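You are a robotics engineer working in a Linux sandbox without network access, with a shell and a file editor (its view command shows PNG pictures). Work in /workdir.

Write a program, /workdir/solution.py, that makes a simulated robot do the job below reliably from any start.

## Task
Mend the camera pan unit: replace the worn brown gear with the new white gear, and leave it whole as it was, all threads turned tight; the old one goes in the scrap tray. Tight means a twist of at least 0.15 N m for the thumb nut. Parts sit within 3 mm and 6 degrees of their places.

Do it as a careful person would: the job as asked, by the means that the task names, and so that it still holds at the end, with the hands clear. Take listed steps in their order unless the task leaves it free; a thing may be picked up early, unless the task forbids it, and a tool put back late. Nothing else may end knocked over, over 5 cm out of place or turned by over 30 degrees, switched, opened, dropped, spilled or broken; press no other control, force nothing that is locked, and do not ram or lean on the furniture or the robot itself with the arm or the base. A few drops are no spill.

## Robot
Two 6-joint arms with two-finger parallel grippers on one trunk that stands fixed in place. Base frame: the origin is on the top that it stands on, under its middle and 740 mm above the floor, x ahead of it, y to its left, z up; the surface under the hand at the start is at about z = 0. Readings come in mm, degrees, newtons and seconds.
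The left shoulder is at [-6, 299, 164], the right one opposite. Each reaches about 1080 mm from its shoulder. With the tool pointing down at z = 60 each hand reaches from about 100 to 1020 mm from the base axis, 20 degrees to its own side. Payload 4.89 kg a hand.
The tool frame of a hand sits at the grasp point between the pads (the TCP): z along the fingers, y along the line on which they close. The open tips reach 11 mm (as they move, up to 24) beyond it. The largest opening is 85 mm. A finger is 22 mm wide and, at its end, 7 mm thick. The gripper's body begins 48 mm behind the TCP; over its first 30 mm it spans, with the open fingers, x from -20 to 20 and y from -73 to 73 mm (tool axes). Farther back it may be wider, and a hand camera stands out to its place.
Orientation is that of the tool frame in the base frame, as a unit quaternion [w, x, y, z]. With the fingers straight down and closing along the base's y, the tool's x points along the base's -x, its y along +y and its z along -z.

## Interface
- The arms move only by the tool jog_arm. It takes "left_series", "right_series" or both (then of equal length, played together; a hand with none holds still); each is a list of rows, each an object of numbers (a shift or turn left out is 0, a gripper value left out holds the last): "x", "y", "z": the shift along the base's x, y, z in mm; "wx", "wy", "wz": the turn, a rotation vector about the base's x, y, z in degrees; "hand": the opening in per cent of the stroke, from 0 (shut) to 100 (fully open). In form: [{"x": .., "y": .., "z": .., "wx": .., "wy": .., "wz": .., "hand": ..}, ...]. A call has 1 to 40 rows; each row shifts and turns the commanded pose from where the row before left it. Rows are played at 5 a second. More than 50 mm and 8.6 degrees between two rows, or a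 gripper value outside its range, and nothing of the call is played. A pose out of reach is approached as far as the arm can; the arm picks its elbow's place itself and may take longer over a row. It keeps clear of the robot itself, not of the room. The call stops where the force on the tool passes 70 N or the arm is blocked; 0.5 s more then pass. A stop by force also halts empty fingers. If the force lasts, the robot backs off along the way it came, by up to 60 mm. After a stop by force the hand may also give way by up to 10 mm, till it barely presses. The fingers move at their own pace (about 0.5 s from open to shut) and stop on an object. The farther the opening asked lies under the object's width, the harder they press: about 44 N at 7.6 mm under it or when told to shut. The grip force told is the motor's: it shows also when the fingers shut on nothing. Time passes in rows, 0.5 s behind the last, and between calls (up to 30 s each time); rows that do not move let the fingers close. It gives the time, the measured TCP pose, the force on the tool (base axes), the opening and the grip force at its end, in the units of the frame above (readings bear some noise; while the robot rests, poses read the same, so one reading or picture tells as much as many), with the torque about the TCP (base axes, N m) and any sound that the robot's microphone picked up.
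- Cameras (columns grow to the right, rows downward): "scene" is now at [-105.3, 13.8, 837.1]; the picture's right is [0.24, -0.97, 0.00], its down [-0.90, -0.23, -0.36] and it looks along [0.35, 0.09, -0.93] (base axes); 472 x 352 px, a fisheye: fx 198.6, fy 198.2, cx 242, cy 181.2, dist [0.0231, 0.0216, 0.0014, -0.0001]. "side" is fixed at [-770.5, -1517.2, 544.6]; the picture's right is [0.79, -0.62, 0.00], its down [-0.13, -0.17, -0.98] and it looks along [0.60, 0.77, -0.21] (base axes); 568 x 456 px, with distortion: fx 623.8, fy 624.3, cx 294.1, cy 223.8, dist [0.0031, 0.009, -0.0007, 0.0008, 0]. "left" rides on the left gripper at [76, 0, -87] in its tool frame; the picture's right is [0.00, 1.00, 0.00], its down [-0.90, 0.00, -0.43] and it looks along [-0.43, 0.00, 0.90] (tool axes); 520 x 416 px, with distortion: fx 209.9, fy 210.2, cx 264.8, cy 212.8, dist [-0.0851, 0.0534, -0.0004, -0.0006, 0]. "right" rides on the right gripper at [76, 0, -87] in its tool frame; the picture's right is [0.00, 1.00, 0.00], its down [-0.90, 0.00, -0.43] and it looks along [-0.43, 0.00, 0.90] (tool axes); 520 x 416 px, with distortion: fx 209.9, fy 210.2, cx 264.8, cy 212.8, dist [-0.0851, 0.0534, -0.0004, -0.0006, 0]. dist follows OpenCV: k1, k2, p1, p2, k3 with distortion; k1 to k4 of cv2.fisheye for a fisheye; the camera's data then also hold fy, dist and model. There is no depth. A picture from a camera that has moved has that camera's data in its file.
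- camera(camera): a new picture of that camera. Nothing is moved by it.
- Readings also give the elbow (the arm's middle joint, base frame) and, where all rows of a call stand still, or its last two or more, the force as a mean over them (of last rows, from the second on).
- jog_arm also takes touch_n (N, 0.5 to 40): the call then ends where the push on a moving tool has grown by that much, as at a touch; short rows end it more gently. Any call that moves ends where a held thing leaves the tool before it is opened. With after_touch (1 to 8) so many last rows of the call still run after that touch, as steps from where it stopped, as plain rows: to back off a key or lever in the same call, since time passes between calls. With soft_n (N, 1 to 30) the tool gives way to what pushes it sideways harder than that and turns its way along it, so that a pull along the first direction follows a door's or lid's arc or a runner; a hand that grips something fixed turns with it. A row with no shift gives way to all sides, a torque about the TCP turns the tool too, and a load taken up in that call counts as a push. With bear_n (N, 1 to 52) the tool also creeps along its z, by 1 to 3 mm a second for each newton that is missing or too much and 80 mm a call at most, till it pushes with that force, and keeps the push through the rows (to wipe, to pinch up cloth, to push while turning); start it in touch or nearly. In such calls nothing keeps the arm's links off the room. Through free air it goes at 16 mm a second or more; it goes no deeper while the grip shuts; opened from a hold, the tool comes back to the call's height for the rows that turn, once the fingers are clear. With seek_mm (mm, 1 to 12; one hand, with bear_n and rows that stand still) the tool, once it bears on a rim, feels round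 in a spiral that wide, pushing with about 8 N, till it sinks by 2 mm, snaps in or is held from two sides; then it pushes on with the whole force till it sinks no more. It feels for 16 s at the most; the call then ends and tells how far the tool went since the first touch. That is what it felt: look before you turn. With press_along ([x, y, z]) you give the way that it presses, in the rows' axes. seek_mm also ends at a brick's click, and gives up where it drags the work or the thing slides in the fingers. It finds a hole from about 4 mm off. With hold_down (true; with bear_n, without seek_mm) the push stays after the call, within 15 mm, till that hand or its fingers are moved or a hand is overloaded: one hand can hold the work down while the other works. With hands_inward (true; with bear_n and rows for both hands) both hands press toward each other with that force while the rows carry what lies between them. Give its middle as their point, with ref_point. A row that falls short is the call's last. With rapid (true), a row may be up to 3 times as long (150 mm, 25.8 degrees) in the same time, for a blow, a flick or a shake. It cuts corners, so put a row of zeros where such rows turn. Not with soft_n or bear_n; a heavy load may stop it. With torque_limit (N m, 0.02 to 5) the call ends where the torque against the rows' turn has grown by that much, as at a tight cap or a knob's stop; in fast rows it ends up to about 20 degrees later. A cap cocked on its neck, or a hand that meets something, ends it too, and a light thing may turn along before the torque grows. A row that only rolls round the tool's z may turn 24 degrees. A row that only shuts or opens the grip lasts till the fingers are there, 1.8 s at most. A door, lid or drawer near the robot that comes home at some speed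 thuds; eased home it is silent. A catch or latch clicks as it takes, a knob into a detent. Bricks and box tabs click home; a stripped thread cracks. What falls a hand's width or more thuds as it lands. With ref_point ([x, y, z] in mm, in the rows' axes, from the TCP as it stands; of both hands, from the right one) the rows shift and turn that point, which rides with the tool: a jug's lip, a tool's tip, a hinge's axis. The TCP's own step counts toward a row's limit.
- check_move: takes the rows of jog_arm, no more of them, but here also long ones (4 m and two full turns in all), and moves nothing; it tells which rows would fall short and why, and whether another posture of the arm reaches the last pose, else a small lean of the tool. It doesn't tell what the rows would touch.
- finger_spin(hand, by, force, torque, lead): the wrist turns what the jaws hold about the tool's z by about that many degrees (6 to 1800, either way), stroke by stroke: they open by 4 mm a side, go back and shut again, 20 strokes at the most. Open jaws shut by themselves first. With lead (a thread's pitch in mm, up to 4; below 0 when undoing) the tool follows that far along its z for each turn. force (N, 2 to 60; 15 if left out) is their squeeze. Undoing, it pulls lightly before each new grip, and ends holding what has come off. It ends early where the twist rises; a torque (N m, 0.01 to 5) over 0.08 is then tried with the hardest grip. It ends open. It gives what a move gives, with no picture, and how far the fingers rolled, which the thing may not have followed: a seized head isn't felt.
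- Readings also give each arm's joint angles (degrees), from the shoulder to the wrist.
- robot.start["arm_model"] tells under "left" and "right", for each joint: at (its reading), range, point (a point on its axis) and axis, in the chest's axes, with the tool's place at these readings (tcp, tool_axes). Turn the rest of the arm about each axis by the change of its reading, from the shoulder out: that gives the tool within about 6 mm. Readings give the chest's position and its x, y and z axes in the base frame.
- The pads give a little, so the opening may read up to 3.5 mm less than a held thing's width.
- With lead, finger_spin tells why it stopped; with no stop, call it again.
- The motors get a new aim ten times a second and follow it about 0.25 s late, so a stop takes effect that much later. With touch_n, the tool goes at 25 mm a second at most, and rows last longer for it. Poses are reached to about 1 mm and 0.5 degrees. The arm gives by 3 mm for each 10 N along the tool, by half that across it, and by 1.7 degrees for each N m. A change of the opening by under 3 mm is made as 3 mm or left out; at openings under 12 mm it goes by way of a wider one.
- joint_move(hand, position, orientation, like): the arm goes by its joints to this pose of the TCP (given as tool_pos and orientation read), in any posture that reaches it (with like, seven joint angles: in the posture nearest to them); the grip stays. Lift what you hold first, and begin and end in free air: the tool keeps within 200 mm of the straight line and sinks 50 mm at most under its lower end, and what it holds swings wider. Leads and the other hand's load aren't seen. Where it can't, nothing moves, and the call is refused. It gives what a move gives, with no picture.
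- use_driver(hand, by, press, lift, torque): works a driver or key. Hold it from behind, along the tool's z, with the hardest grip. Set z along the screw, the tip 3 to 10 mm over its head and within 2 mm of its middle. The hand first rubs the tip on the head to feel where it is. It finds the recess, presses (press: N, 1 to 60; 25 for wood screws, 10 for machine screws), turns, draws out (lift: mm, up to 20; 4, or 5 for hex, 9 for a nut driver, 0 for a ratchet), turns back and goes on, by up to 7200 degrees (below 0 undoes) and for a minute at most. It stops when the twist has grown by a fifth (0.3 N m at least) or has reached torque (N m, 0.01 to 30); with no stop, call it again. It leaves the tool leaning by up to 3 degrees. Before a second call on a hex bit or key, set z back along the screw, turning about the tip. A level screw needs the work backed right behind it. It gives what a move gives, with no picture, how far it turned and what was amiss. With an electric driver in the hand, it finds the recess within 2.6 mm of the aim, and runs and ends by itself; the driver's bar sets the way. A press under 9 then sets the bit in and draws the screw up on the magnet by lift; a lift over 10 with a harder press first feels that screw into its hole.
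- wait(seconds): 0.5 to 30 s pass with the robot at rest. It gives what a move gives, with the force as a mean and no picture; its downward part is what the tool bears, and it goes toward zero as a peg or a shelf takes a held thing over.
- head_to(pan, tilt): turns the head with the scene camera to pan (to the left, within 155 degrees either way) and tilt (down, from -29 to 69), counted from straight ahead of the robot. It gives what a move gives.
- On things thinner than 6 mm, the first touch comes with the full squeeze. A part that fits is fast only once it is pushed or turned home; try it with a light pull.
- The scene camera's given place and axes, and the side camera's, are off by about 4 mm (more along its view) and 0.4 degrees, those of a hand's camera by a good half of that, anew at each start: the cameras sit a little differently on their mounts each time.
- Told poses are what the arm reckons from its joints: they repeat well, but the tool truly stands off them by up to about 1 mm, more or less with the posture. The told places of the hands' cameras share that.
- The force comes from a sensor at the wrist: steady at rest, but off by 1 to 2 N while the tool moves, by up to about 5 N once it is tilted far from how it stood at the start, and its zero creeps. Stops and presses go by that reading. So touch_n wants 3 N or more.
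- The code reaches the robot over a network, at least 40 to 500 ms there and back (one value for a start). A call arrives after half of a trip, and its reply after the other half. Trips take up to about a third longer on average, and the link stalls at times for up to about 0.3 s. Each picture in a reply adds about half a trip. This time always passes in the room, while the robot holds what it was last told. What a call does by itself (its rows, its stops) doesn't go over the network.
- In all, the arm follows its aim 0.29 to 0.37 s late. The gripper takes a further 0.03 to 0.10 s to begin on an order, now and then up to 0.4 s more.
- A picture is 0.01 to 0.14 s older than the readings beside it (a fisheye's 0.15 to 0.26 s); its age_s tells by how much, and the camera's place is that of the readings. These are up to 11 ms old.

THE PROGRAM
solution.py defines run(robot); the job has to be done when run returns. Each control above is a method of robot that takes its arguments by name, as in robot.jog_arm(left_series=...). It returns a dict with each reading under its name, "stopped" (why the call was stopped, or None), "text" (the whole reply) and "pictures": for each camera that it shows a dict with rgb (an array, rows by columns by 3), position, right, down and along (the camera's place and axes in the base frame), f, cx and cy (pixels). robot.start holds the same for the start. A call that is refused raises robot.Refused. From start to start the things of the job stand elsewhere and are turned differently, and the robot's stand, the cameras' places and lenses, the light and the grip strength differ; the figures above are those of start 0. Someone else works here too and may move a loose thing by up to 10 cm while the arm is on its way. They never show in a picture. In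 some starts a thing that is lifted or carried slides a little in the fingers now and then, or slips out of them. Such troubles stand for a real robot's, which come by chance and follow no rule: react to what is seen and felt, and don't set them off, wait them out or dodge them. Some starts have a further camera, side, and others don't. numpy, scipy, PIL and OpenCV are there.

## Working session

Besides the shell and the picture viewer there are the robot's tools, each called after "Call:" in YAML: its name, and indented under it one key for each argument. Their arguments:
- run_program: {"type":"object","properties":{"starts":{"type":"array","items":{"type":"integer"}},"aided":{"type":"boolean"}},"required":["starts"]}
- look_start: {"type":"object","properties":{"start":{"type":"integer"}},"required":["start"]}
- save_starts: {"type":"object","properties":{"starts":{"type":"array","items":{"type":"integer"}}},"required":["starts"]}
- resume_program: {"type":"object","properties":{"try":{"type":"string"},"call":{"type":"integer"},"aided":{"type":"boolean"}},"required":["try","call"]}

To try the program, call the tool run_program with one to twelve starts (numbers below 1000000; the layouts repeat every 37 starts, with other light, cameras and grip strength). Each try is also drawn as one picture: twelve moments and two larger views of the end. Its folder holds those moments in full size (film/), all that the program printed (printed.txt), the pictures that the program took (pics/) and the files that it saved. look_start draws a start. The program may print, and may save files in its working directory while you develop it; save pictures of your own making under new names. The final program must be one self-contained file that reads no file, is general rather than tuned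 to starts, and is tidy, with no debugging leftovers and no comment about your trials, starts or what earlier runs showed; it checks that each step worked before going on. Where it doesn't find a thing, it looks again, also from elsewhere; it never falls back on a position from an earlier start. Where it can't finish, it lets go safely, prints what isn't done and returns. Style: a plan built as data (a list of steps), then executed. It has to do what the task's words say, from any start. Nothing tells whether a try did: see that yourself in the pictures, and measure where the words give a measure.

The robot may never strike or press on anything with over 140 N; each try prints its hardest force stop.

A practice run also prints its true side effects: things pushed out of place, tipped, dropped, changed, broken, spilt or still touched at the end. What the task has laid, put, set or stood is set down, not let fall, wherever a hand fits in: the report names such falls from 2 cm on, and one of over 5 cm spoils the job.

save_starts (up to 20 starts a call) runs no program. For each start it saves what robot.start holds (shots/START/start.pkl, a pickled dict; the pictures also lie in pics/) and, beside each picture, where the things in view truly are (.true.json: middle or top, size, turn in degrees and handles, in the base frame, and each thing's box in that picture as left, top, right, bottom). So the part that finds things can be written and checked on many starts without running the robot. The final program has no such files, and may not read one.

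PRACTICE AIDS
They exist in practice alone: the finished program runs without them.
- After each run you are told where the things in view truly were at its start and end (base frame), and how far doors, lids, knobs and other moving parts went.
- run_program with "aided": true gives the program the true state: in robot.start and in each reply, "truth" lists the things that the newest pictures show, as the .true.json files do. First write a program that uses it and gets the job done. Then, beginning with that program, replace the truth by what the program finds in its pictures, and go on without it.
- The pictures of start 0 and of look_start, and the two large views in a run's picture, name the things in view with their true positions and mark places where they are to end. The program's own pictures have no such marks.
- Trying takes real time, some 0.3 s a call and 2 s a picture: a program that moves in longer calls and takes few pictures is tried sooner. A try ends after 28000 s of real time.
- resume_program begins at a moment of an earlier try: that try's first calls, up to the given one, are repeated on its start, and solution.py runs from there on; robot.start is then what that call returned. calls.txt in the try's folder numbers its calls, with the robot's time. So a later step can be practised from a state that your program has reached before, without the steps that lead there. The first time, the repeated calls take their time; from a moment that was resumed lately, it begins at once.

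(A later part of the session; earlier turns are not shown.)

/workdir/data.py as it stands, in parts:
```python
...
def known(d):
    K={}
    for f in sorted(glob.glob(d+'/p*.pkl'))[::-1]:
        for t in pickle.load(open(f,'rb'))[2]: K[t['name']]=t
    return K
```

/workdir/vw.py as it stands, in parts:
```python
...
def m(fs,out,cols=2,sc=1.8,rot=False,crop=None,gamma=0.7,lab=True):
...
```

```bash
cd /workdir && cat src/e_hand.py src/f_job.py
```

```text
# ----------------------------------------------------------------------------------------- hands

TRAVEL = 185.0      # height of the TCP at which hand and load pass over the unit
FINGERS = 24.5      # how far the fingertips reach beyond the TCP


class Hand(Arm):
    """An arm with its camera and with what it holds, which keeps clear of the things on the bench."""

    def __init__(self, robot, side, bench):
        super().__init__(robot, side)
        self.bench = bench
        self.mount, self.calibrated = np.zeros(7), False
        self.held, self.turn = None, 0.0
        self.lookouts = {}

    # Keeping clear

    def discs(self, points, yaws, part=None, turns=0.0):
        """Wrist, hand and load at these poses, as upright discs: x, y, radius and height of the bottom."""
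        tips = (part.opening if part else self.width) / 2 + 4
        hand = [(0, 0, 45, 48), (-78, 0, 30, 60), (0, 0, 55, 130)]
        for side in (-1, 1):
            hand += [(0, side * tips, 12, -FINGERS), (0, side * (tips + 16), 18, 8), (0, side * 55, 20, 30)]
        wrist = [(-100, 0, 50, 195), (-100, self.sign * 127, 55, 190)]
        groups = [(hand, yaws), (wrist, self.heading(points))]
        if part:
            groups.append(([(*disc, -part.grip) for disc in part.blocks[0][0].discs], yaws - turns))
        placed = []
        for group, angles in groups:
            group = np.array(group, float)
            xy = points[..., None, :2] + turned(group[:, :2], np.asarray(angles)[..., None])
            bottom = points[..., None, 2] + group[:, 3]
            placed.append(np.stack([xy[..., 0], xy[..., 1], group[:, 2] + 0 * bottom, bottom], -1))
        return np.concatenate(placed, -2)

    def choose(self, points, yaws, costs, room, roomy=20.0):
        """The index of the cheapest of these poses that has room and is within reach."""
        usable = (room > 2) & self.spans(points) & (np.abs(self.twist(points, yaws)) < self.TWIST_LIMIT)
        order = np.argsort(costs + 10 * np.maximum(roomy - room, 0), kind="stable")
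        for i in order[usable[order]][:16]:
            if self.reaches([(at_height(points[i], max(points[i][2], TRAVEL)), yaws[i]), (points[i], yaws[i])]):
                return i
        raise OutOfReach(f"the {self.side} hand has no room or reach")

    def swing(self, points, yaws):
        """How far the wrist has to turn to get to these poses."""
        return np.abs(self.twist(points, yaws) - self.twist(self.aim, self.yaw))

    def rise(self):
        if self.pos[2] < TRAVEL - 20 and not self.lift_to(TRAVEL, step=30):
            self.check_load()
            raise Trouble("the hand was stopped as it rose")

    def travel(self, point, yaw, opening=None):
        """Go up, across and down to a pose, by way of a detour where the straight line is not free."""
        self.rise()
        start, end = self.aim, at_height(point, max(point[2], TRAVEL))
        twists = self.twist(start, self.yaw), self.twist(end, yaw)
        detours = np.array([(x, y, z, twist) for x in range(140, 381, 60) for y in range(-300, 301, 100)
                            for z in (TRAVEL, 330) for twist in twists], float)
        vias = np.vstack([[*(start + end) / 2, np.mean(twists)], detours])
        paths = np.concatenate([np.linspace([*start, twists[0]], vias, 12, axis=1),
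                                np.linspace(vias, [*end, twists[1]], 12, axis=1)], 1)
        points = paths[..., :3]
        room = self.bench.room(self.discs(points, self.heading(points) + paths[..., 3], self.held, self.turn))
        costs = (np.linalg.norm(np.diff(points, axis=1), axis=-1).sum(1)
                 + 20 * np.maximum(12 - room, 0).sum(1) + 200 * (~self.spans(points)).sum(1))
        via = vias[costs.argmin()]
        stops = [(via[:3], self.heading(via[:3]) + via[3])] if costs.argmin() else []
        stops += [(end, yaw)] if point[2] < TRAVEL - 15 else []
        for stop in stops + [(point, yaw)]:
            if not self.move(*stop, opening):
                self.check_load()
                raise OutOfReach(f"the {self.side} hand did not get where it was sent")
        self.check_load()

    def retire(self):
        self.rise()
        self.travel(np.array([200.0, 100.0 * self.sign, 420.0]), -60.0 * self.sign)
        self.rest()

    # Looking

    def picture(self):
        return HandView(self.robot.camera(camera=self.side)["pictures"][self.side], self.pos, self.mount)

    def look(self, thing, pose, height, shun=None):
        """Take a picture with the camera over a thing: across it if it is long, and not from the side `shun`."""
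        turns, offsets = (grid.ravel() for grid in np.meshgrid(np.arange(0.0, 360, 30), [76.0, 30.0, -20.0]))
        yaws = pose.yaw + turns
        points = at_height(pose.xy + offsets[:, None] * along(yaws), height)
        costs = 2 * (76 - offsets) + 0.1 * self.swing(points, yaws)
        if thing in (UNIT, PLATE):
            costs += 300 * (turns % 180 != 90)
        if shun is not None:
            costs += 500 * (np.abs(wrap(yaws - shun)) < 100)
        elif thing in self.lookouts:
            costs += 60 * (turns != self.lookouts[thing])
        i = self.choose(points, yaws, costs, self.bench.room(self.discs(points, yaws, self.held, self.turn)), 12.0)
        self.lookouts.setdefault(thing, turns[i])
        self.travel(points[i], yaws[i])
        return self.picture()

    def find(self, thing):
        """Measure where a thing stands; if it is not where it was, look from higher up and from other sides."""
        pose, misses = self.bench.poses[thing], 0
        for _ in range(8):
            near = TRAVEL - 10 if thing is UNIT or thing.outline is None else 135.0
            height, shun = [(near, None), (280.0, None), (280.0, self.yaw), (380.0, self.yaw)][misses]
            view = self.look(thing, pose, height, shun)
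            seen = self.bench.recognise(view, thing, pose)
            if seen and (thing.outline is None or misses or np.linalg.norm(seen.xy - pose.xy) > 20):
                pose, misses = seen, 0
                self.bench.poses[thing] = pose
                if thing.outline is None:
                    return pose
                continue
            if seen:
                if isinstance(thing, Part):
                    seen = replace(seen, z=self.floor_under(view, thing, seen))
                measured, share = fit_outline(view, thing.outline, seen, 4.0, turns=bool(thing.period))
                if share > 0.45:
                    self.bench.poses[thing] = measured
                    return measured
            misses += 1
            if misses == 4:
                break
        raise Trouble(f"the {thing.name} is not to be found")

    def floor_under(self, view, part, pose):
        """The height of what a part stands on; if that is a tray, the tray is placed afresh as well."""
        around = replace(part.blocks[0][0], band=14)
        for thing, colour in ((SPARES_TRAY, "blue"), (SCRAP_TRAY, "red")):
            if colour_share(view, colour, around, 0.0, pose) > 0.5:
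                self.bench.poses[thing] = self.bench.recognise(view, thing, self.bench.poses[thing]) or pose
                return TRAY_FLOOR
        return 0.0

    def calibrate(self):
        """Work out how the camera sits on the hand from pictures of the housing taken from all sides."""
        pose = self.bench.poses[UNIT]
        views = []
        for shun in (None, self.yaw, None):
            views.append(self.look(UNIT, pose, 290.0, shun))
            seen = self.bench.recognise(views[-1], UNIT, pose)
            if seen:
                break
        else:
            raise Trouble("the pan unit is not to be found")
        self.bench.poses[UNIT] = pose = fit_outline(views[-1], UNIT.outline, seen)[0]
        views = views[-1:]
        stands = [(90, -40), (90, 40), (-90, -40), (-90, 40), (0, -26), (180, 26)]
        stands = [(pose.place([u, 0, TRAVEL - 10]) + at_height(76 * along(pose.yaw + turn), 0), pose.yaw + turn)
                  for turn, u in stands]
        for point, yaw in sorted(stands, key=lambda stand: self.twist(*stand)):
            try:
                self.choose(point[None], np.array([yaw]), 0.0, self.bench.room(self.discs(point[None], [yaw])) - 6)
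            except OutOfReach:
                continue
            self.travel(point, yaw)
            views.append(self.picture())
        if len(views) < 4:
            raise OutOfReach(f"the {self.side} hand cannot look at the unit from enough sides")
        self.mount, self.bench.poses[UNIT] = fit_mount(views, UNIT.outline, pose)
        self.calibrated = True
        self.lookouts.clear()

    # Handling

    def check_load(self):
        """Notice a part that has left the fingers; it will be looked for below the hand."""
        part = self.held
        if part and self.width < part.width - 4:
            self.held = None
            self.bench.poses[part] = Pose(*self.pos[:2], self.yaw - self.turn)
            raise Trouble(f"the {part.name} slipped out of the fingers")

    def feel_down(self, z, step=2.0):
        """Go down to a height, or until the hand or its load touches something; tells whether it did."""
        return not self.lift_to(z, step=step, touch_n=3.5)

    def straddle(self, part, pose):
        """Bring the open fingers down on both sides of a part."""
        seated = part in self.bench.seated
        turns = np.array(part.turns if seated or part.period else np.arange(0, 360, 20), float)
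        points, yaws = np.tile(pose.place([0, 0, part.grip]), (len(turns), 1)), pose.yaw + turns
        costs = 0.1 * self.swing(points, yaws) + 40 * ~np.isin(turns % 360, np.array(part.turns) % 360)
        if part.fit != "thread":
            costs += 0.3 * np.abs(wrap(2 * turns))
        ignore = [UNIT, *self.bench.seated] if seated else [part]
        i = self.choose(points, yaws, costs, self.bench.room(self.discs(points, yaws, part, turns), ignore))
        self.travel(at_height(pose.xy, max(pose.z + part.height, part.pin * seated) + FINGERS + 8), yaws[i], part.opening)
        self.move(points[i], yaws[i], step=4.0, touch_n=5.0)
        if self.pos[2] > points[i][2] + 1.5:
            raise Trouble(f"the fingers met something on their way down to the {part.name}")
        self.turn = turns[i]

    def grip(self, part):
        self.set_opening(0.0)
        if abs(self.width - part.width) > 2.5:
            raise Trouble(f"the fingers did not close on the {part.name}")
        self.held = part

    def let_go(self):
        self.set_opening(self.held.opening)
        self.held = None


# --------------------------------------------------------------------------------------- the job

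TIGHTENING_TORQUE = 0.25
THREAD_PITCH = 1.0


class Job:
    """The steps of the plan. Each goes on from the state that it finds, so it can be tried again."""

    def __init__(self, robot):
        self.robot, self.bench = robot, Bench()
        self.hands = [Hand(robot, side, self.bench) for side in ("left", "right")]
        self.hand = None
        self.remover = {}
        self.balked = set()
        self.surveys = []

    # Steps

    def survey(self):
        """Fold the arms away and find the things on the bench; each new attempt adds other views."""
        pan, twist = [(0, 0), (25, 50), (-25, -50)][len(self.surveys) // 3 % 3]
        for hand in sorted(self.hands, key=lambda hand: hand.radius(hand.pos)):
            if hand.pos[2] < 500:
                hand.move(at_height(hand.pos, 520.0), hand.yaw, hand.STROKE)
            hand.rest(twist)
        self.robot.head_to(pan=pan, tilt=69)
        self.surveys += [View(self.robot.camera(camera=name)["pictures"][name]) for name in ("scene", "left", "right")]
        self.bench.survey(self.surveys)

    def take_off(self, part):
        """Take a part off the unit and stand it on a free spot of the mat."""
        if part in self.bench.seated:
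            self.engage(part, [self.bench.seat(other) for other in self.bench.seated])
            self.take(part)
            self.park()
        else:
            self.hand.find(part)

    def scrap(self, part):
        """Take a part off the unit and stand it in the scrap tray."""
        hand = self.engage(part, [self.bench.poses[SCRAP_TRAY]])
        self.take(part)
        tray = hand.find(SCRAP_TRAY)
        spots = tray.place(at_height(list(itertools.product((0, -25, 25), (0, -18, 18))), TRAY_FLOOR))
        self.set_down(spots, np.linalg.norm(spots[:, :2] - tray.xy, axis=1))
        pose = hand.find(part)
        if pose.z != TRAY_FLOOR or Box(100, 80).distance(self.bench.poses[SCRAP_TRAY].local(pose.xy)) > 0:
            raise Trouble(f"the {part.name} is not in the scrap tray")

    def put_on(self, part):
        """Fetch a part and fit it on its pin."""
        if part not in self.bench.seated:
            self.engage(part, [self.bench.seat(part)])
            self.take(part)
            self.fit(part)

    def tighten(self, nut):
        """Run a nut down its stud until it is tight, and feel that it has come all the way down."""
        hand = self.engage(nut, [])
        hand.find(UNIT)
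        hand.straddle(nut, replace(self.bench.seat(nut), z=nut.rest - 1))
        for _ in range(6):
            hand.spin(by=1800, lead=THREAD_PITCH, torque=TIGHTENING_TORQUE, force=15)
            if hand.stopped:
                break
        if "torque asked for" not in (hand.stopped or ""):
            raise Trouble(f"the {nut.name} did not come tight")
        top = nut.seat + nut.height + FINGERS
        hand.lift_to(top + 12)
        hand.set_opening(0.0)
        if not hand.feel_down(top - 4) or abs(hand.pos[2] - top) > 2.0:
            raise Trouble(f"the {nut.name} is tight, but not down on the plate")
        hand.rise()

    def withdraw(self):
        if self.hand:
            self.hand.retire()
            self.hand = None

    # What the steps are made of

    def engage(self, part, goals):
        """Put the hand to work that is best placed to take a part and to get to the goals."""
        def merit(hand):
            takes = hand.spans(self.bench.place_of(part).xy) and (hand, part) not in self.balked
            others = sum(hand.spans(self.bench.poses[thing].xy) for thing in (SPARES_TRAY, SCRAP_TRAY))
            return (takes, all(hand.spans(goal.xy) for goal in goals), hand is self.remover.get(part),
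                    hand is self.hand, others, hand.radius(self.bench.poses[UNIT].xy))

        hand = max(self.hands, key=merit)
        if hand is not self.hand:
            self.withdraw()
            self.hand = hand
            hand.move(np.array([200.0, 100.0 * hand.sign, 420.0]), -60.0 * hand.sign)
        if not hand.calibrated:
            hand.calibrate()
        return hand

    def take(self, part):
        """Pick a part up from the bench, or take it off its pin."""
        hand, bench = self.hand, self.bench
        seated = part in bench.seated
        hand.find(UNIT if seated else part)
        hand.straddle(part, bench.place_of(part))
        if seated and part.fit == "thread":
            for _ in range(6):
                hand.spin(by=-1800, lead=-THREAD_PITCH, torque=0.6, force=20)
                if hand.stopped:
                    break
            if "come off" not in (hand.stopped or ""):
                raise Trouble(f"the {part.name} did not come off its stud")
        hand.grip(part)
        if seated:
            hand.picture()
            self.remover[part] = hand
            bench.seated.remove(part)
            hand.lift_to(part.pin + part.grip + 3, step=4.0)
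        else:
            del bench.poses[part]
        hand.check_load()
        hand.rise()

    def park(self):
        """Stand the held part on bare mat near the unit, within reach of both arms if that can be."""
        spots = at_height(Chart((260, 0), 340, 20).points.reshape(-1, 2), 0.0)
        spots = spots[(spots[:, 0] > 70) & (self.bench.chart.value(self.bench.bare, spots) > 25)]
        costs = np.linalg.norm(spots[:, :2] - self.bench.poses[UNIT].xy, axis=1)
        for hand in self.hands:
            costs += np.maximum(300 - hand.radius(spots), 0) * 3
        self.set_down(spots, costs, on_mat=True)

    def set_down(self, spots, costs, on_mat=False):
        """Set the held part down on the best of these spots."""
        hand, bench, part = self.hand, self.bench, self.hand.held
        turns = np.arange(0.0, 360, 30)
        points = np.repeat(spots + [0, 0, part.grip], len(turns), axis=0)
        yaws = hand.yaw + np.tile(turns, len(spots))
        discs = hand.discs(points, yaws, part, hand.turn)
        room = bench.room(discs)
        if on_mat:
            gaps = np.maximum(bench.chart.value(bench.bare, discs) - discs[..., 2], discs[..., 3] - 20)
            room = np.minimum(room, gaps.min(-1) + 5)
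        i = hand.choose(points, yaws, np.repeat(costs, len(turns)) + 0.2 * hand.swing(points, yaws), room, 30.0)
        hand.travel(points[i] + [0, 0, 24], yaws[i])
        touched = hand.feel_down(points[i][2] - 4, step=3.0)
        hand.check_load()
        if not touched or hand.pos[2] > points[i][2] + 5:
            raise Trouble(f"the {part.name} did not meet the ground where it should")
        bench.poses[part] = Pose(*hand.pos[:2], hand.yaw - hand.turn, points[i][2] - part.grip)
        hand.let_go()
        hand.rise()

    def fit(self, part):
        """Slide the held part down its pin; snap it home if it is a push fit."""
        hand, bench = self.hand, self.bench
        hand.find(UNIT)
        seat = bench.seat(part)
        turns = np.array([hand.turn] if part.period else part.turns, float)
        points, yaws = np.tile(seat.place([0, 0, part.grip]), (len(turns), 1)), seat.yaw + turns
        costs = 0.1 * hand.swing(points, yaws) + (part.fit != "thread") * np.abs(wrap(turns - hand.turn))
        i = hand.choose(points, yaws, costs, bench.room(hand.discs(points, yaws, part, turns), [UNIT, *bench.seated]))
        hand.travel(at_height(seat.xy, part.pin + part.grip + 8), yaws[i])
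        hand.picture()
        hand.move(at_height(seat.xy, part.pin + part.grip + 5), yaws[i])
        resting = part.rest + part.grip
        for _ in range(3):
            hand.feel_down(resting - 3)
            if hand.pos[2] > resting + 2:
                hand.press(5, seek_mm=4)
            hand.check_load()
            if hand.pos[2] < resting + 2:
                break
        else:
            raise Trouble(f"the {part.name} does not go on its pin")
        if part.fit == "snap":
            hand.press(20, rows=12)
            if hand.pos[2] > part.seat + part.grip + 2:
                hand.press(22, seek_mm=3)
            if hand.pos[2] > part.seat + part.grip + 2:
                raise Trouble(f"the {part.name} does not snap home")
        hand.let_go()
        bench.seated.add(part)
        hand.rise()

    def recover(self):
        """After a mishap: get the hand free and up, with any load stood on the mat."""
        hand = self.hand
        if hand is None:
            return
        if hand.held:
            hand.lift_to(max(hand.pos[2], TRAVEL), step=5.0)
            hand.check_load()
            self.park()
        else:
            if hand.width < 50:
                hand.set_opening(hand.width + 14)
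            hand.rise()


PLAN = [
    (Job.survey,),
    (Job.take_off, STUDY_CAMERA),
    (Job.take_off, OUTPUT_NUT),
    (Job.take_off, MOTOR_NUT),
    (Job.take_off, PLATE),
    (Job.take_off, SPACER),
    (Job.take_off, BRASS_GEAR),
    (Job.take_off, BLUE_GEAR),
    (Job.scrap, WORN_GEAR),
    (Job.put_on, NEW_GEAR),
    (Job.put_on, BLUE_GEAR),
    (Job.put_on, BRASS_GEAR),
    (Job.put_on, SPACER),
    (Job.put_on, PLATE),
    (Job.put_on, MOTOR_NUT),
    (Job.tighten, MOTOR_NUT),
    (Job.put_on, OUTPUT_NUT),
    (Job.tighten, OUTPUT_NUT),
    (Job.put_on, STUDY_CAMERA),
    (Job.withdraw,),
]
ATTEMPTS = 4


def describe(step):
    action, *things = step
    return " ".join([action.__name__.replace("_", " "), *(f"the {thing.name}" for thing in things)])


def attempt(job, action, *things):
    """Run an action; tells whether it worked, and prints why if it did not."""
    try:
        action(job, *things)
        return True
    except (Trouble, job.robot.Refused) as trouble:
        print(f"{describe((action, *things))}: {trouble}")
        if isinstance(trouble, OutOfReach):
            job.balked.update((job.hand, thing) for thing in things)
        return False


def run(robot):
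    job = Job(robot)
    for number, step in enumerate(PLAN):
        for _ in range(ATTEMPTS):
            if attempt(job, *step):
                break
            any(attempt(job, Job.recover) for _ in range(ATTEMPTS))
        else:
            attempt(job, Job.withdraw)
            print("Not done:", "; ".join(map(describe, PLAN[number:-1])))
            return
    print("The worn gear is in the scrap tray, and the unit is whole again with the new gear in it.")
```

```bash
cd /workdir && cat src/dev.py src/z_dev.py; cat lg.sh held.py ov.py vw.py data.py t5.py; cat layouts.txt | head -60; ls runs
```

```text
# ---- development only
import pickle as _pickle


def log(*a):
    with open('log.txt', 'a') as f:
        print(*a, file=f)


class Logged:
    """Wraps the robot: prints each call in short and saves each picture with readings and truth."""

    def __init__(self, robot):
        self._r, self.start, self.Refused = robot, robot.start, robot.Refused
        self.last, self.n, self.tag, self.truth, self.known = robot.start, 0, "", [], {}

    def _line(self, name, kw, o):
        side = kw.get("hand") or ("left" if "left_series" in kw else "right")
        skip = ("t:", "left_", "right_", "chest", "head", "left joints", "right joints")
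        ex = " | ".join(l for l in o["text"].split("\n") if not l.startswith(skip))
        ex = ex.replace("the force on the tool changed by as much as was asked; the commanded pose now lies on the row's line, as far along as the tool got", "TOUCH")
        ex = ex.replace("; the commanded pose is now the measured one", "")
        opt = {k: v for k, v in kw.items() if not k.endswith("series") and k != "hand"}
        q = o[side + "_orientation"]; R = Rotation.from_quat([q[1], q[2], q[3], q[0]]).as_matrix()
        log("  #%d %.0fs %s %s %s yaw %.1f F%s M%s w%.1f %s %s" % (self.n, o["t"], name, side[0], o[side + "_tool_pos"], np.degrees(np.arctan2(-R[1, 0], -R[0, 0])),
              o[side + "_wrist_force"], o[side + "_moment"], o[side + "_grip_width"], opt or "", ex))

    def __getattr__(self, name):
        def call(**kw):
            o = getattr(self._r, name)(**kw)
            self.n += 1
            if name == "camera":
                p = dict(o["pictures"][kw["camera"]]); p["png"] = cv2.imencode(".png", p.pop("rgb"))[1]
                self.truth = o.get("truth", [])
                for t in self.truth:
                    self.known[t["name"]] = t
                r = {k: v for k, v in self.last.items() if k not in ("pictures", "truth", "arm_model")}
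                _pickle.dump((p, r, self.truth, kw["camera"]), open("p%03d_%s.pkl" % (self.n, self.tag.replace(" ", "-")), "wb"))
                log("  #%d picture %s %s" % (self.n, kw["camera"], self.tag))
            elif name == "check_move":
                if "fall short" in o["text"]:
                    log("  #%d check: %s" % (self.n, o["text"][:140].replace("\n", " ")))
            else:
                self.last = o
                if name in ("jog_arm", "finger_spin"):
                    self._line(name[:4], kw, o)
            return o
        return call

    def tell(self, *names):
        for t in self.truth:
            if any(n in t["name"] for n in names):
                log("     T", t["name"], t.get("centre") or t.get("top"), t.get("yaw"), t.get("tilt"), t.get("foot_top_z"))


def _wrap(cls, name, show=lambda self, a, r: r):
    f = getattr(cls, name)
    @functools.wraps(f)
    def g(self, *a, **k):
        ns = " ".join(x.name for x in a if isinstance(x, Thing))
        if cls is Job:
            log("==", name, ns)
        rob = getattr(self, "robot", None)
        if rob is not None and name in ("find", "take", "fit", "calibrate", "survey"):
            rob.tag = name + "-" + ns
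        try:
            r = f(self, *a, **k)
        except Exception as e:
            log("  !!", name, ns, repr(e)); raise
        if cls is not Job:
            log("   >", name, ns, show(self, a, r))
            if name == "find":
                rob.tell(*{"pan unit": ["housing"]}.get(ns, [ns.replace("new ", "").split(" at ")[0]]))
        return r
    setattr(cls, name, g)


def _p(p):
    return p and "(%.2f %.2f yaw %.2f z %.1f)" % (p.x, p.y, wrap(p.yaw), p.z)


for _n in ("survey", "take_off", "scrap", "put_on", "tighten", "withdraw", "recover", "take", "fit", "park"):
    _wrap(Job, _n)
_wrap(Hand, "find", lambda s, a, r: _p(r))
_wrap(Hand, "calibrate", lambda s, a, r: (s.side, s.mount.round(2).tolist(), _p(s.bench.poses[UNIT])))
_wrap(Bench, "survey", lambda s, a, r: [(t.name, _p(p)) for t, p in s.poses.items()])
_fo, _match = fit_outline, Chart.match


def fit_outline(*a, **k):
    r = _fo(*a, **k); log("     outline", _p(r[0]), "share %.2f" % r[1]); return r


def _m(self, *a, **k):
    r = _match(self, *a, **k); log("     match", _p(r[0]), "score %.2f" % r[1]); return r


Chart.match = _m
PLAN = [(getattr(Job, s[0].__name__), *s[1:]) for s in PLAN]
_run = run


def run(robot):
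    _run(Logged(robot))
#!/bin/bash
# compact log view: lg.sh dir from-pattern nlines
grep -v "^  #[0-9]* picture" $1/log.txt | awk -v p="$2" 'index($0,p){f=1} f' | sed -e 's/stopped in row \([0-9]*\) ([a-z]* hand): /S\1 /; s/ M\[[^]]*\]//; s/jog_ //; s/the commanded pose.*//' | cut -c1-${4:-190} | head -${3:-100}
import sys,glob,pickle,numpy as np
from scipy.spatial.transform import Rotation
for d in sys.argv[1:]:
  print(d)
  for f in sorted(glob.glob(d+'/p*.pkl')):
    p,L,T,h=pickle.load(open(f,'rb'))
    if h=='scene' or L[h+'_gripper_force']<20: continue
    P=np.array(L[h+'_tool_pos']); w,x,y,z=L[h+'_orientation']; R=Rotation.from_quat([x,y,z,w]).as_matrix()
    for t in T:
        if 'centre' in t and 'housing' not in t['name']:
            c=np.array(t['centre']); e=R.T@(c-P)
            if np.hypot(*e[:2])<14 and abs(e[2]-20)<20: print('  ',f.split('/')[-1][:4],h[0],'z%.0f'%P[2],t['name'],'off',e.round(1),'foot below tcp %.1f'%(P[2]-t['foot_top_z'][0]),'tilt',t['tilt'],'w',L[h+'_grip_width'])
from whole import *
import whole
from data import *
np.set_printoptions(precision=2,suppress=True,linewidth=200,floatmode='fixed')
def hv(f,m=np.zeros(7)):
    p,L,T,h=load(f); v=HandView(p,np.array(L[h+'_tool_pos']),np.array(m)); v.L,v.T,v.h=L,T,h; return v
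def rect(v,pose,z,hu,hvv,sc=5,gamma=0.55,outline=None,reach=2.5):
    U,V=np.meshgrid(np.arange(-hu,hu,1/sc),np.arange(hvv,-hvv,-1/sc))
    im=np.nan_to_num(v.sample(pose.place(np.stack([U,V,0*U+z],-1))))
    im=(255*(im/255)**gamma).astype(np.uint8)[...,::-1].copy()
    if outline is not None:
        for p in outline: cv2.circle(im,(int((p[0]+hu)*sc),int((hvv-p[1])*sc)),1,(0,255,255),-1)
        pieces,rays=find_edges(v,outline,pose,reach)
        for p in pose.local(v.on_plane(rays,pieces[:,2]+pose.z)): cv2.circle(im,(int((p[0]+hu)*sc),int((hvv-p[1])*sc)),1,(0,0,255),-1)
    return im
def grid(ims,cols,out='v/a.png'):
    h=max(i.shape[0] for i in ims); w=max(i.shape[1] for i in ims)
    ims=[np.pad(i,((0,h-i.shape[0]),(0,w-i.shape[1]),(0,0))) for i in ims]
    while len(ims)%cols: ims.append(ims[0]*0)
    cv2.imwrite(out,np.vstack([np.hstack(ims[i:i+cols]) for i in range(0,len(ims),cols)]))
def pic(d,n): return glob.glob(d+'/p%03d_*.pkl'%n)[0]
import cv2,numpy as np,pickle,sys
def load(f):
    if f.endswith('.pkl'):
        o=pickle.load(open(f,'rb')); p=o[0] if isinstance(o,tuple) else o
        return (p['rgb'] if 'rgb' in p else cv2.imdecode(p['png'],1))[...,::-1].copy()
    return cv2.imread(f)
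def m(fs,out,cols=2,sc=1.8,rot=False,crop=None,gamma=0.7,lab=True):
    ims=[]
    for f in fs:
        i=load(f)
        if crop: i=i[crop[1]:crop[3],crop[0]:crop[2]]
        if rot: i=i[::-1,::-1]
        i=cv2.resize(i,None,fx=sc,fy=sc,interpolation=cv2.INTER_CUBIC)
        i=(255*(i/255.)**gamma).astype(np.uint8)
        if lab: cv2.putText(i,f.split('/')[-1],(4,14),0,0.5,(0,255,255),1)
        ims.append(i)
    while len(ims)%cols: ims.append(ims[0]*0)
    cv2.imwrite(out,np.vstack([np.hstack(ims[i:i+cols]) for i in range(0,len(ims),cols)]))
import glob,pickle,cv2,numpy as np,os
def load(f):
    p,L,T,h=pickle.load(open(f,'rb'))
    if 'png' in p: p=dict(p); p['rgb']=cv2.imdecode(p.pop('png'),1)
    return p,L,T,h
SURVEY={int(d.split('start')[1]):d for d in sorted(glob.glob('runs/01[5-8]_start*'))}
def shots(d,tag): return sorted(glob.glob(d+'/p*_%s.pkl'%tag))
def known(d):
    K={}
    for f in sorted(glob.glob(d+'/p*.pkl'))[::-1]:
        for t in pickle.load(open(f,'rb'))[2]: K[t['name']]=t
    return K
from whole import *
from data import *
import time
for s,d in sorted(SURVEY.items()):
    if s not in (5,16,20,22,32): continue
    K=known(d); t0=time.time()
    def P(n): t=K[n]; return Pose(*(t.get('centre') or t['top'])[:2],t['yaw'])
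    vs=[View(load(shots(d,t)[0])[0]) for t in['scene','idleL','idleR']]
    b=Bench(); sc=[]; m=b.chart.match
    b.chart.match=lambda *a,**k:(lambda r:(sc.append(r[1]),r)[1])(m(*a,**k))
    b.survey(vs); o=str(s)
    for (t,n),q in zip([(UNIT,'pan unit housing'),(LEAFLET,'pan unit leaflet'),(SPARES_TRAY,'spares tray'),(SCRAP_TRAY,'pan scrap')],sc):
        p=b.poses[t]; T=P(n); o+=' | %s %4.0f %.2f'%(T.local(p.xy).round(),(p.yaw-T.yaw+t.period/2)%t.period-t.period/2,q)
    print(o,'%.1fs'%(time.time()-t0))
LAY=[[167.0, -79.0, -59.0, 189.0, 235.0, 349.0, -318.0], [261.0, 128.0, -129.0, 200.0, 379.0, 203.0, -135.0], [146.0, -116.0, -104.0, 133.0, 127.0, 286.0, -430.0], [192.0, -149.0, -34.0, 174.0, 156.0, 227.0, -394.0], [234.0, 0.0, -87.0, 223.0, 213.0, 149.0, -265.0], [176.0, -38.0, -24.0, 116.0, 250.0, 253.0, -361.0], [216.0, 53.0, -130.0, 172.0, 253.0, 162.0, -242.0], [206.0, 24.0, -27.0, 107.0, 270.0, 196.0, -388.0], [248.0, -164.0, -110.0, 181.0, 235.0, 253.0, -381.0], [168.0, 31.0, -112.0, 248.0, 320.0, 163.0, -269.0], [199.0, 105.0, -62.0, 190.0, 360.0, 108.0, -289.0], [243.0, 72.0, -109.0, 287.0, 286.0, 253.0, -167.0], [211.0, -89.0, -113.0, 305.0, 303.0, 217.0, -365.0], [245.0, -33.0, -113.0, 141.0, 206.0, 200.0, -249.0], [161.0, -58.0, -33.0, 173.0, 223.0, 217.0, -249.0], [193.0, 34.0, -91.0, 208.0, 227.0, 330.0, -328.0], [256.0, -56.0, 104.0, 22.0, -232.0, 65.0, 169.0], [182.0, -89.0, -141.0, 213.0, 152.0, 245.0, -386.0], [175.0, -37.0, -114.0, 192.0, 221.0, 250.0, -335.0], [160.0, 66.0, -61.0, 233.0, 320.0, 213.0, -143.0], [180.0, 4.0, 8.0, 152.0, -175.0, 15.0, 177.0], [178.0, 75.0, -164.0, 189.0, 253.0, 227.0, -192.0], [243.0, -62.0, -138.0, 119.0, 226.0, 251.0, -252.0], [314.0, 18.0, -82.0, 318.0, 254.0, 191.0, -207.0], [139.0, -37.0, -79.0, 141.0, 226.0, 238.0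, -289.0], [248.0, -112.0, -38.0, 228.0, 160.0, 249.0, -440.0], [157.0, 22.0, -79.0, 327.0, 304.0, 179.0, -195.0], [164.0, -52.0, -138.0, 135.0, 264.0, 275.0, -350.0], [185.0, 87.0, -98.0, 358.0, 254.0, 207.0, -273.0], [229.0, -50.0, -68.0, 121.0, 256.0, 230.0, -276.0], [193.0, -234.0, -128.0, 295.0, 178.0, 225.0, -444.0], [153.0, -3.0, -48.0, 292.0, 311.0, 356.0, -352.0], [286.0, 86.0, -93.0, 140.0, 212.0, 191.0, -130.0], [265.0, 54.0, -64.0, 221.0, 278.0, 235.0, -202.0], [151.0, 55.0, -70.0, 205.0, 279.0, 159.0, -214.0], [152.0, -128.0, -20.0, 310.0, 199.0, 260.0, -389.0], [171.0, 109.0, -147.0, 234.0, 355.0, 283.0, -325.0]]
002_start1
004_start0
005_start0
006_start0
007_start0
008_start0
009_start0
010_start0
011_start0
012_start0
013_start0
014_start0
015_start0
015_start1
015_start2
016_start10
016_start11
016_start12
016_start13
016_start14
016_start3
016_start4
016_start5
016_start6
016_start7
016_start8
016_start9
017_start15
017_start16
017_start17
017_start18
017_start19
017_start20
017_start21
017_start22
017_start23
017_start24
017_start25
017_start26
018_start27
018_start28
018_start29
018_start30
018_start31
018_start32
018_start33
018_start34
018_start35
018_start36
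018_start38
019_start0
019_start14
020_start0
```

```bash
cd /workdir && ls runs/020_start0 | head -120; cat runs/020_start0/printed.txt; python3 - <<'E'
from data import *
K=known('runs/020_start0')
for k,t in K.items(): print(t)
E
```

```text
calls.txt
film
film.png
log.txt
p006_survey-.pkl
p007_survey-.pkl
p008_survey-.pkl
p012_calibrate-.pkl
p015_calibrate-.pkl
p018_calibrate-.pkl
p021_calibrate-.pkl
p024_calibrate-.pkl
p027_calibrate-.pkl
p030_find-pan-unit.pkl
p036_find-pan-unit.pkl
p047_find-pan-unit.pkl
p056_find-pan-unit.pkl
p067_find-pan-unit.pkl
p076_find-pan-unit.pkl
p087_find-pan-unit.pkl
p093_find-pan-unit.pkl
p104_find-pan-unit.pkl
p110_find-pan-unit.pkl
p121_find-pan-unit.pkl
p127_find-pan-unit.pkl
p138_find-pan-unit.pkl
p144_find-pan-unit.pkl
p155_find-pan-unit.pkl
p161_find-pan-unit.pkl
p166_find-scrap-tray.pkl
p176_find-worn-brown-gear.pkl
p181_find-new-white-gear.pkl
p191_find-pan-unit.pkl
p206_calibrate-.pkl
p209_calibrate-.pkl
p212_calibrate-.pkl
p215_calibrate-.pkl
p218_calibrate-.pkl
p222_find-new-white-gear.pkl
p232_find-pan-unit.pkl
p236_find-pan-unit.pkl
p248_find-blue-gear.pkl
p260_find-blue-gear.pkl
p265_find-blue-gear.pkl
p274_find-blue-gear.pkl
p284_find-pan-unit.pkl
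p288_find-pan-unit.pkl
p300_find-brass-output-gear.pkl
p310_find-pan-unit.pkl
p314_find-pan-unit.pkl
p323_find-spacer.pkl
p327_find-spacer.pkl
p331_find-spacer.pkl
p335_find-spacer.pkl
p339_find-spacer.pkl
p343_find-spacer.pkl
p347_find-spacer.pkl
p360_find-spacer.pkl
p384_find-spacer.pkl
p394_find-pan-unit.pkl
p398_find-pan-unit.pkl
p409_find-bearing-plate.pkl
p419_find-pan-unit.pkl
p423_find-pan-unit.pkl
p432_find-bearing-plate.pkl
p436_find-bearing-plate.pkl
p440_find-bearing-plate.pkl
p445_find-bearing-plate.pkl
p449_find-bearing-plate.pkl
p453_find-bearing-plate.pkl
p458_find-bearing-plate.pkl
p463_find-bearing-plate.pkl
p469_find-bearing-plate.pkl
p473_find-bearing-plate.pkl
p477_find-bearing-plate.pkl
p482_find-bearing-plate.pkl
p487_find-bearing-plate.pkl
p491_find-bearing-plate.pkl
p495_find-bearing-plate.pkl
p500_find-bearing-plate.pkl
p506_find-bearing-plate.pkl
p511_find-bearing-plate.pkl
p516_find-bearing-plate.pkl
p520_find-bearing-plate.pkl
p524_find-bearing-plate.pkl
p529_find-bearing-plate.pkl
p534_find-bearing-plate.pkl
p539_find-bearing-plate.pkl
pics
printed.txt
solution.py
put on the new white gear: the right hand did not get where it was sent
put on the blue gear: the fingers did not close on the blue gear
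put on the blue gear: the right hand has no room or reach
put on the spacer: the spacer slipped out of the fingers
put on the spacer: the right hand did not get where it was sent
put on the bearing plate: the bearing plate slipped out of the fingers
put on the bearing plate: the bearing plate is not to be found
put on the bearing plate: the bearing plate is not to be found
put on the bearing plate: the bearing plate is not to be found
Not done: put on the bearing plate; put on the thumb nut at the motor end; tighten the thumb nut at the motor end; put on the thumb nut at the output end; tighten the thumb nut at the output end; put on the study camera
{'name': 'pan unit housing', 'centre': [167.0, -79.0, 48.0], 'size': [190.0, 80.0, 96.0], 'yaw': -59.0, 'tilt': 0, 'foot_top_z': [0.0, 96.0]}
{'name': 'white gear', 'centre': [189.0, 235.0, 15.0], 'size': [40.0, 40.0, 22.0], 'yaw': -129.0, 'tilt': 0, 'foot_top_z': [4.0, 26.0]}
{'name': 'blue gear', 'centre': [168.0, -81.0, 65.0], 'size': [44.0, 44.0, 22.0], 'yaw': -59.0, 'tilt': 0, 'foot_top_z': [54.0, 76.0]}
{'name': 'brass output gear', 'centre': [184.0, -108.0, 87.0], 'size': [48.0, 48.0, 50.0], 'yaw': -59.0, 'tilt': 0, 'foot_top_z': [62.0, 112.0]}
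{'name': 'orange spacer', 'centre': [152.0, -57.0, 72.0], 'size': [13.0, 13.0, 9.0], 'yaw': -60.0, 'tilt': 0, 'foot_top_z': [68.0, 77.0]}
{'name': 'bearing plate', 'centre': [167.0, -79.0, 81.0], 'size': [184.0, 40.0, 6.0], 'yaw': -59.0, 'tilt': 0, 'foot_top_z': [78.0, 84.0]}
{'name': 'thumb nut', 'centre': [128.0, -12.0, 92.0], 'size': [22.0, 22.0, 18.0], 'yaw': -59.0, 'tilt': 0, 'foot_top_z': [83.0, 101.0]}
{'name': 'study camera', 'centre': [179.0, -111.0, 123.0], 'size': [44.0, 44.0, 43.0], 'yaw': -59.0, 'tilt': 0, 'foot_top_z': [101.0, 144.0]}
{'name': 'worn brown gear', 'centre': [153.0, -56.0, 57.0], 'size': [40.0, 40.0, 22.0], 'yaw': -59.0, 'tilt': 0, 'foot_top_z': [46.0, 68.0]}
{'name': 'pan scrap', 'top': [349.0, -318.0, 4.0], 'size': [134.0, 114.0], 'yaw': -90.0}
{'name': 'plate rest', 'centre': [45.0, -190.0, 9.0], 'size': [122.0, 34.0, 18.0], 'yaw': -90.0, 'tilt': 0, 'foot_top_z': [0.0, 18.0]}
{'name': 'spares tray', 'centre': [189.0, 235.0, 9.0], 'size': [140.0, 120.0, 18.0], 'yaw': -129.0, 'tilt': 0, 'foot_top_z': [0.0, 18.0]}
{'name': 'pan unit leaflet', 'centre': [482.0, -2.0, 133.0], 'size': [420.0, 193.0, 265.0], 'yaw': -93.0, 'tilt': 0, 'foot_top_z': [0.0, 265.0]}
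{'name': 'scrap tray', 'centre': [349.0, -318.0, 9.0], 'size': [140.0, 120.0, 18.0], 'yaw': -90.0, 'tilt': 0, 'foot_top_z': [0.0, 18.0]}
```

View /workdir/start0/pics/000_scene.png

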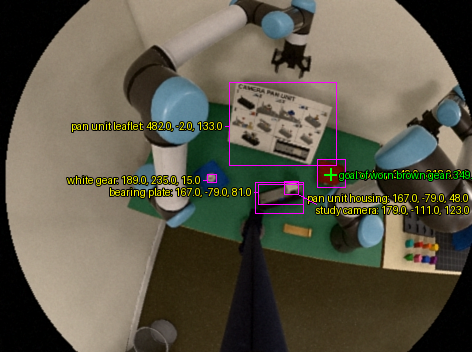

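```bash
cd /workdir && ls v | head -80; ls runs/002_start1 runs/004_start0 | head -60; ./lg.sh runs/020_start0 "== put_on bearing" 70 200
```

```text
a.png
b.png
runs/002_start1:
pics

runs/004_start0:
calls.txt
film
film.png
pics
printed.txt
solution.py
== put_on bearing plate
== withdraw 
  #403 961s l [199.3, 98.8, 420.1] yaw -60.3 F[-0.1, -0.3, -0.5] w28.1  
  #404 963s l [63.7, 145.0, 679.8] yaw -60.1 F[-0.6, 0.3, -0.3] w28.1  
  #405 965s r [200.1, -98.8, 420.6] yaw 59.9 F[-0.4, 1.2, 0.6] w28.1  
== take bearing plate
  #407 969s r [345.6, -237.3, 184.8] yaw -30.1 F[-0.3, 0.7, 0.8] w28.1  
  #408 970s r [345.9, -237.0, 134.6] yaw -30.2 F[-1.1, 0.9, -0.1] w28.1  
     match (279.90 -200.20 yaw -120.00 z 0.0) score 0.93
     outline (280.07 -200.33 yaw -119.67 z 0.0) share 0.92
   > find bearing plate (280.07 -200.33 yaw -119.67 z 0.0)
     T bearing plate [280.0, -201.0, 3.0] -120.0 0 [0.0, 6.0]
  #411 972s r [345.4, -237.0, 184.8] yaw -30.2 F[-1.2, 0.7, -0.1] w28.1  
  #412 976s r [281.1, -199.4, 184.7] yaw 60.5 F[-0.4, 0.8, 0.5] w55.1  
  #413 977s r [280.0, -199.6, 38.4] yaw 60.4 F[0.0, 1.4, 0.6] w55.1  
  #414 979s r [280.3, -199.4, 23.8] yaw 60.4 F[-1.1, 0.5, 0.5] w55.1 {'touch_n': 5.0} 
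  #415 981s r [280.4, -199.4, 23.8] yaw 60.4 F[-1.2, -0.1, 1.5] w40.0  
  #416 983s r [279.9, -199.7, 184.8] yaw 60.4 F[-0.6, 0.5, -0.6] w40.0  
== fit bearing plate
  #418 988s r [100.0, -117.6, 174.5] yaw -150.3 F[-0.6, 0.3, 0.3] w40.0  
     match (165.04 -80.31 yaw -60.31 z 0.0) score 0.61
     match (165.04 -80.31 yaw -58.31 z 0.0) score 0.61
     outline (164.90 -81.44 yaw -59.93 z 0.0) share 0.52
   > find pan unit (164.90 -81.44 yaw -59.93 z 0.0)
     T pan unit housing [165.0, -81.0, 48.0] -60.0 0 [0.0, 96.0]
  #421 993s r [166.0, -81.0, 184.7] yaw 120.1 F[-1.5, 0.3, -1.4] w40.0  
  #422 994s r [165.3, -81.8, 143.8] yaw 120.0 F[-0.8, 0.0, -0.3] w40.0  
  #424 995s r [165.6, -81.2, 140.4] yaw 120.0 F[-0.4, 0.7, 0.0] w40.0  
  #425 998s r [165.8, -80.2, 120.4] yaw 120.0 F[-1.6, 1.1, -0.3] w40.0 {'touch_n': 3.5} S12 TOUCH
  #426 1003s r [164.7, -80.9, 107.6] yaw 120.0 F[-0.7, 0.7, 1.3] w0.0 {'bear_n': 5, 'seek_mm': 4} the right tool went since the first touch: [-0.6, -0.2, -0.8] | S2 the held thing left the tool
  !! fit bearing plate Trouble('the bearing plate slipped out of the fingers')
  !! put_on bearing plate Trouble('the bearing plate slipped out of the fingers')
== recover 
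  #427 1004s r [164.8, -80.7, 107.9] yaw 120.0 F[-1.5, 0.9, 2.4] w14.0  
  #428 1006s r [164.8, -81.2, 184.8] yaw 120.0 F[-1.3, 0.4, -0.6] w14.0  
== put_on bearing plate
== take bearing plate
  #430 1009s r [231.2, -43.1, 185.1] yaw 29.7 F[-0.5, 0.5, 0.5] w14.0  
  #431 1010s r [231.2, -42.9, 135.3] yaw 29.8 F[-0.9, 1.1, 0.7] w14.0  
     match (154.70 -85.90 yaw -60.00 z 0.0) score 0.40
     match (129.70 -40.90 yaw -60.00 z 0.0) score 0.55
  #434 1013s r [231.1, -43.2, 185.5] yaw 29.8 F[-0.8, 0.4, 0.5] w14.0  
  #435 1014s r [230.8, -43.4, 280.2] yaw 29.8 F[-0.8, 0.4, 0.9] w14.0  
     match (172.20 -88.40 yaw -60.00 z 0.0) score 0.61
     match (172.20 -98.40 yaw -55.00 z 0.0) score 0.61
  #438 1017s r [234.6, -55.5, 185.2] yaw 35.2 F[-0.7, 1.3, 1.3] w14.0  
  #439 1018s r [234.8, -54.9, 134.7] yaw 35.2 F[-0.7, 0.4, 1.3] w14.0  
     match (162.20 -95.90 yaw -55.00 z 0.0) score 0.52
     match (124.70 -30.90 yaw 120.00 z 0.0) score 0.55
  #442 1021s r [234.4, -55.1, 185.0] yaw 35.2 F[-0.8, 0.6, -0.2] w14.0  
  #443 1026s r [59.2, -69.5, 184.9] yaw -150.1 F[0.2, 0.9, 0.7] w14.0  
  #444 1028s r [59.4, -68.8, 135.0] yaw -150.1 F[-0.7, 0.6, 0.4] w14.0  
     match (134.70 -35.90 yaw 120.00 z 0.0) score 0.42
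     match (154.70 -68.40 yaw 120.00 z 0.0) score 0.55
  #447 1030s r [59.4, -69.0, 184.9] yaw -150.1 F[-0.2, 0.3, 0.2] w14.0  
  #448 1031s r [59.1, -69.2, 280.0] yaw -150.1 F[-0.1, 1.0, 0.0] w14.0  
     match (127.20 -20.90 yaw 120.00 z 0.0) score 0.48
     match (192.20 -113.40 yaw -60.00 z 0.0) score 0.64
  #451 1038s r [259.2, -76.1, 185.3] yaw 30.1 F[-1.0, 0.2, 0.7] w14.0  
  #452 1040s r [259.5, -76.1, 135.1] yaw 30.2 F[-0.9, -0.1, 0.3] w14.0  
     match (189.70 -103.40 yaw -60.00 z 0.0) score 0.50
     match (147.20 -80.90 yaw -60.00 z 0.0) score 0.56
  #455 1042s r [259.0, -76.3, 184.9] yaw 30.2 F[-0.7, 0.6, 0.0] w14.0  
  #456 1043s r [212.9, -43.4, 184.7] yaw 30.2 F[-0.9, 0.8, 0.8] w14.0  
  #457 1044s r [213.3, -43.9, 134.6] yaw 30.2 F[-0.5, 0.9, 0.3] w14.0  
     match (152.20 -70.90 yaw -60.00 z 0.0) score 0.45
     match (139.70 -40.90 yaw -60.00 z 0.0) score 0.55
  #460 1047s r [213.2, -43.8, 185.1] yaw 30.2 F[-0.7, 1.6, 0.5] w14.0  
  #461 1048s r [205.9, -2.6, 185.0] yaw 30.2 F[-0.5, 0.1, 0.5] w14.0  
  #462 1049s r [205.8, -2.8, 134.8] yaw 30.2 F[-1.2, 0.3, 0.9] w14.0  
```

View /workdir/runs/020_start0/film.png

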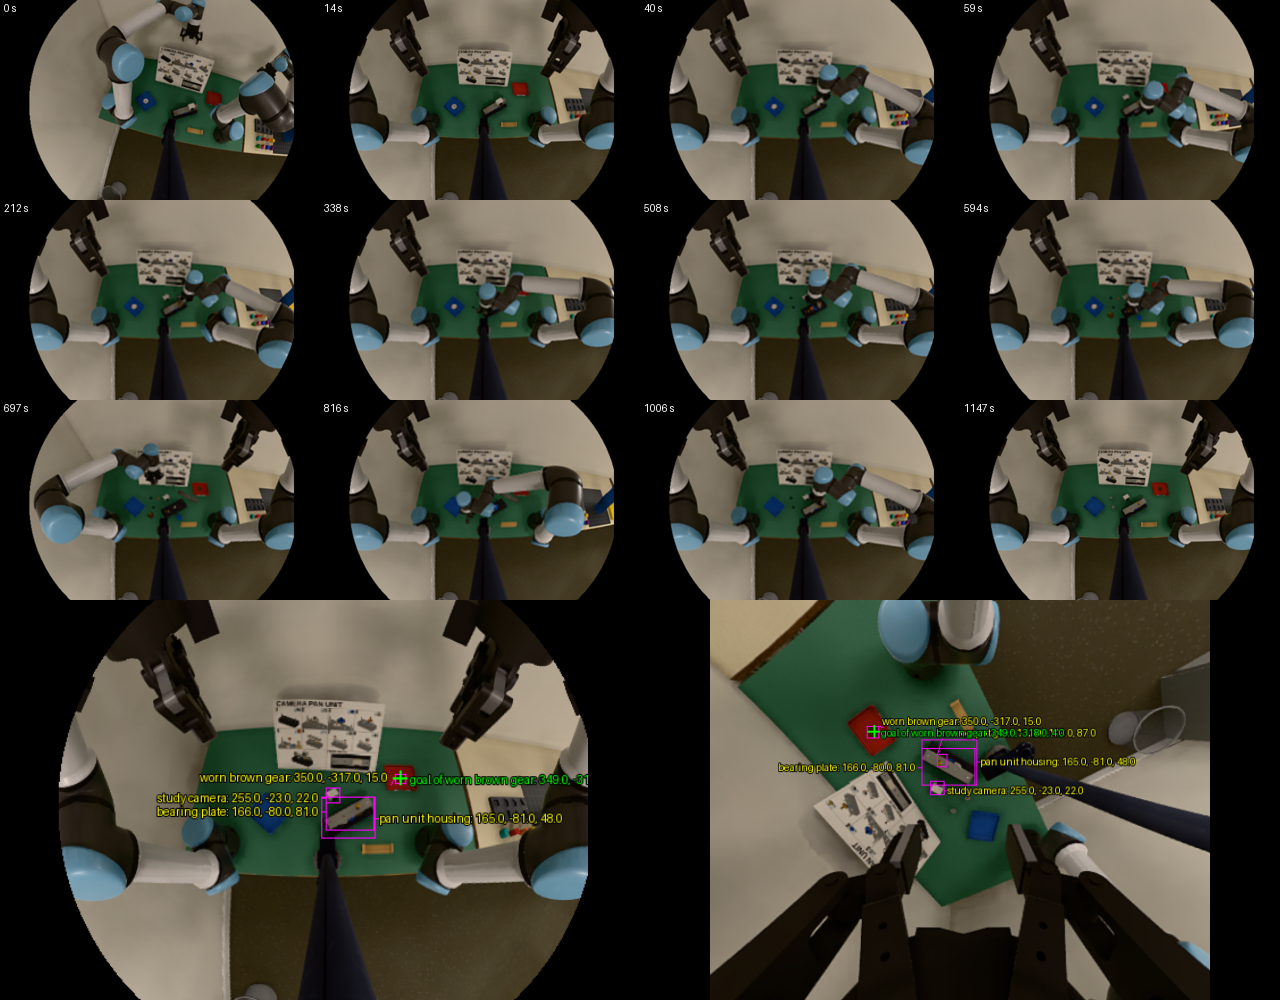

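```bash
cd /workdir && cat > /tmp/a.py <<'E'
import sys; sys.path.insert(0,'/workdir')
from vw import m
import glob
d='runs/020_start0/'
m([glob.glob(d+'p%03d_*'%n)[0] for n in (87,93,409,419,423,398)],'v/a.png',3,1.25)
E
python3 /tmp/a.py; ls runs/00[4-9]_start0/ runs/01[0-4]_start0 | grep -i leaf; ls runs/004_start0/pics runs/005_start0/pics | head -50
```

```text
leaf-130_185.pkl
leaf-130_255.pkl
leaf0_185.pkl
leaf0_255.pkl
leaf130_185.pkl
leaf130_255.pkl
runs/004_start0/pics:
000_left.json
000_left.png
000_right.json
000_right.png
000_scene.json
000_scene.png
000_side.json
000_side.png
004_left.json
004_left.png
007_left.json
007_left.png
009_left.json
009_left.png
012_left.json
012_left.png
014_left.json
014_left.png
016_left.json
016_left.png
019_left.json
019_left.png
022_left.json
022_left.png
025_left.json
025_left.png
027_left.json
027_left.png
029_left.json
029_left.png
032_left.json
032_left.png

runs/005_start0/pics:
000_left.json
000_left.png
000_right.json
000_right.png
000_scene.json
000_scene.png
000_side.json
000_side.png
006_left.json
006_left.png
008_left.json
008_left.png
011_left.json
011_left.png
013_left.json
```

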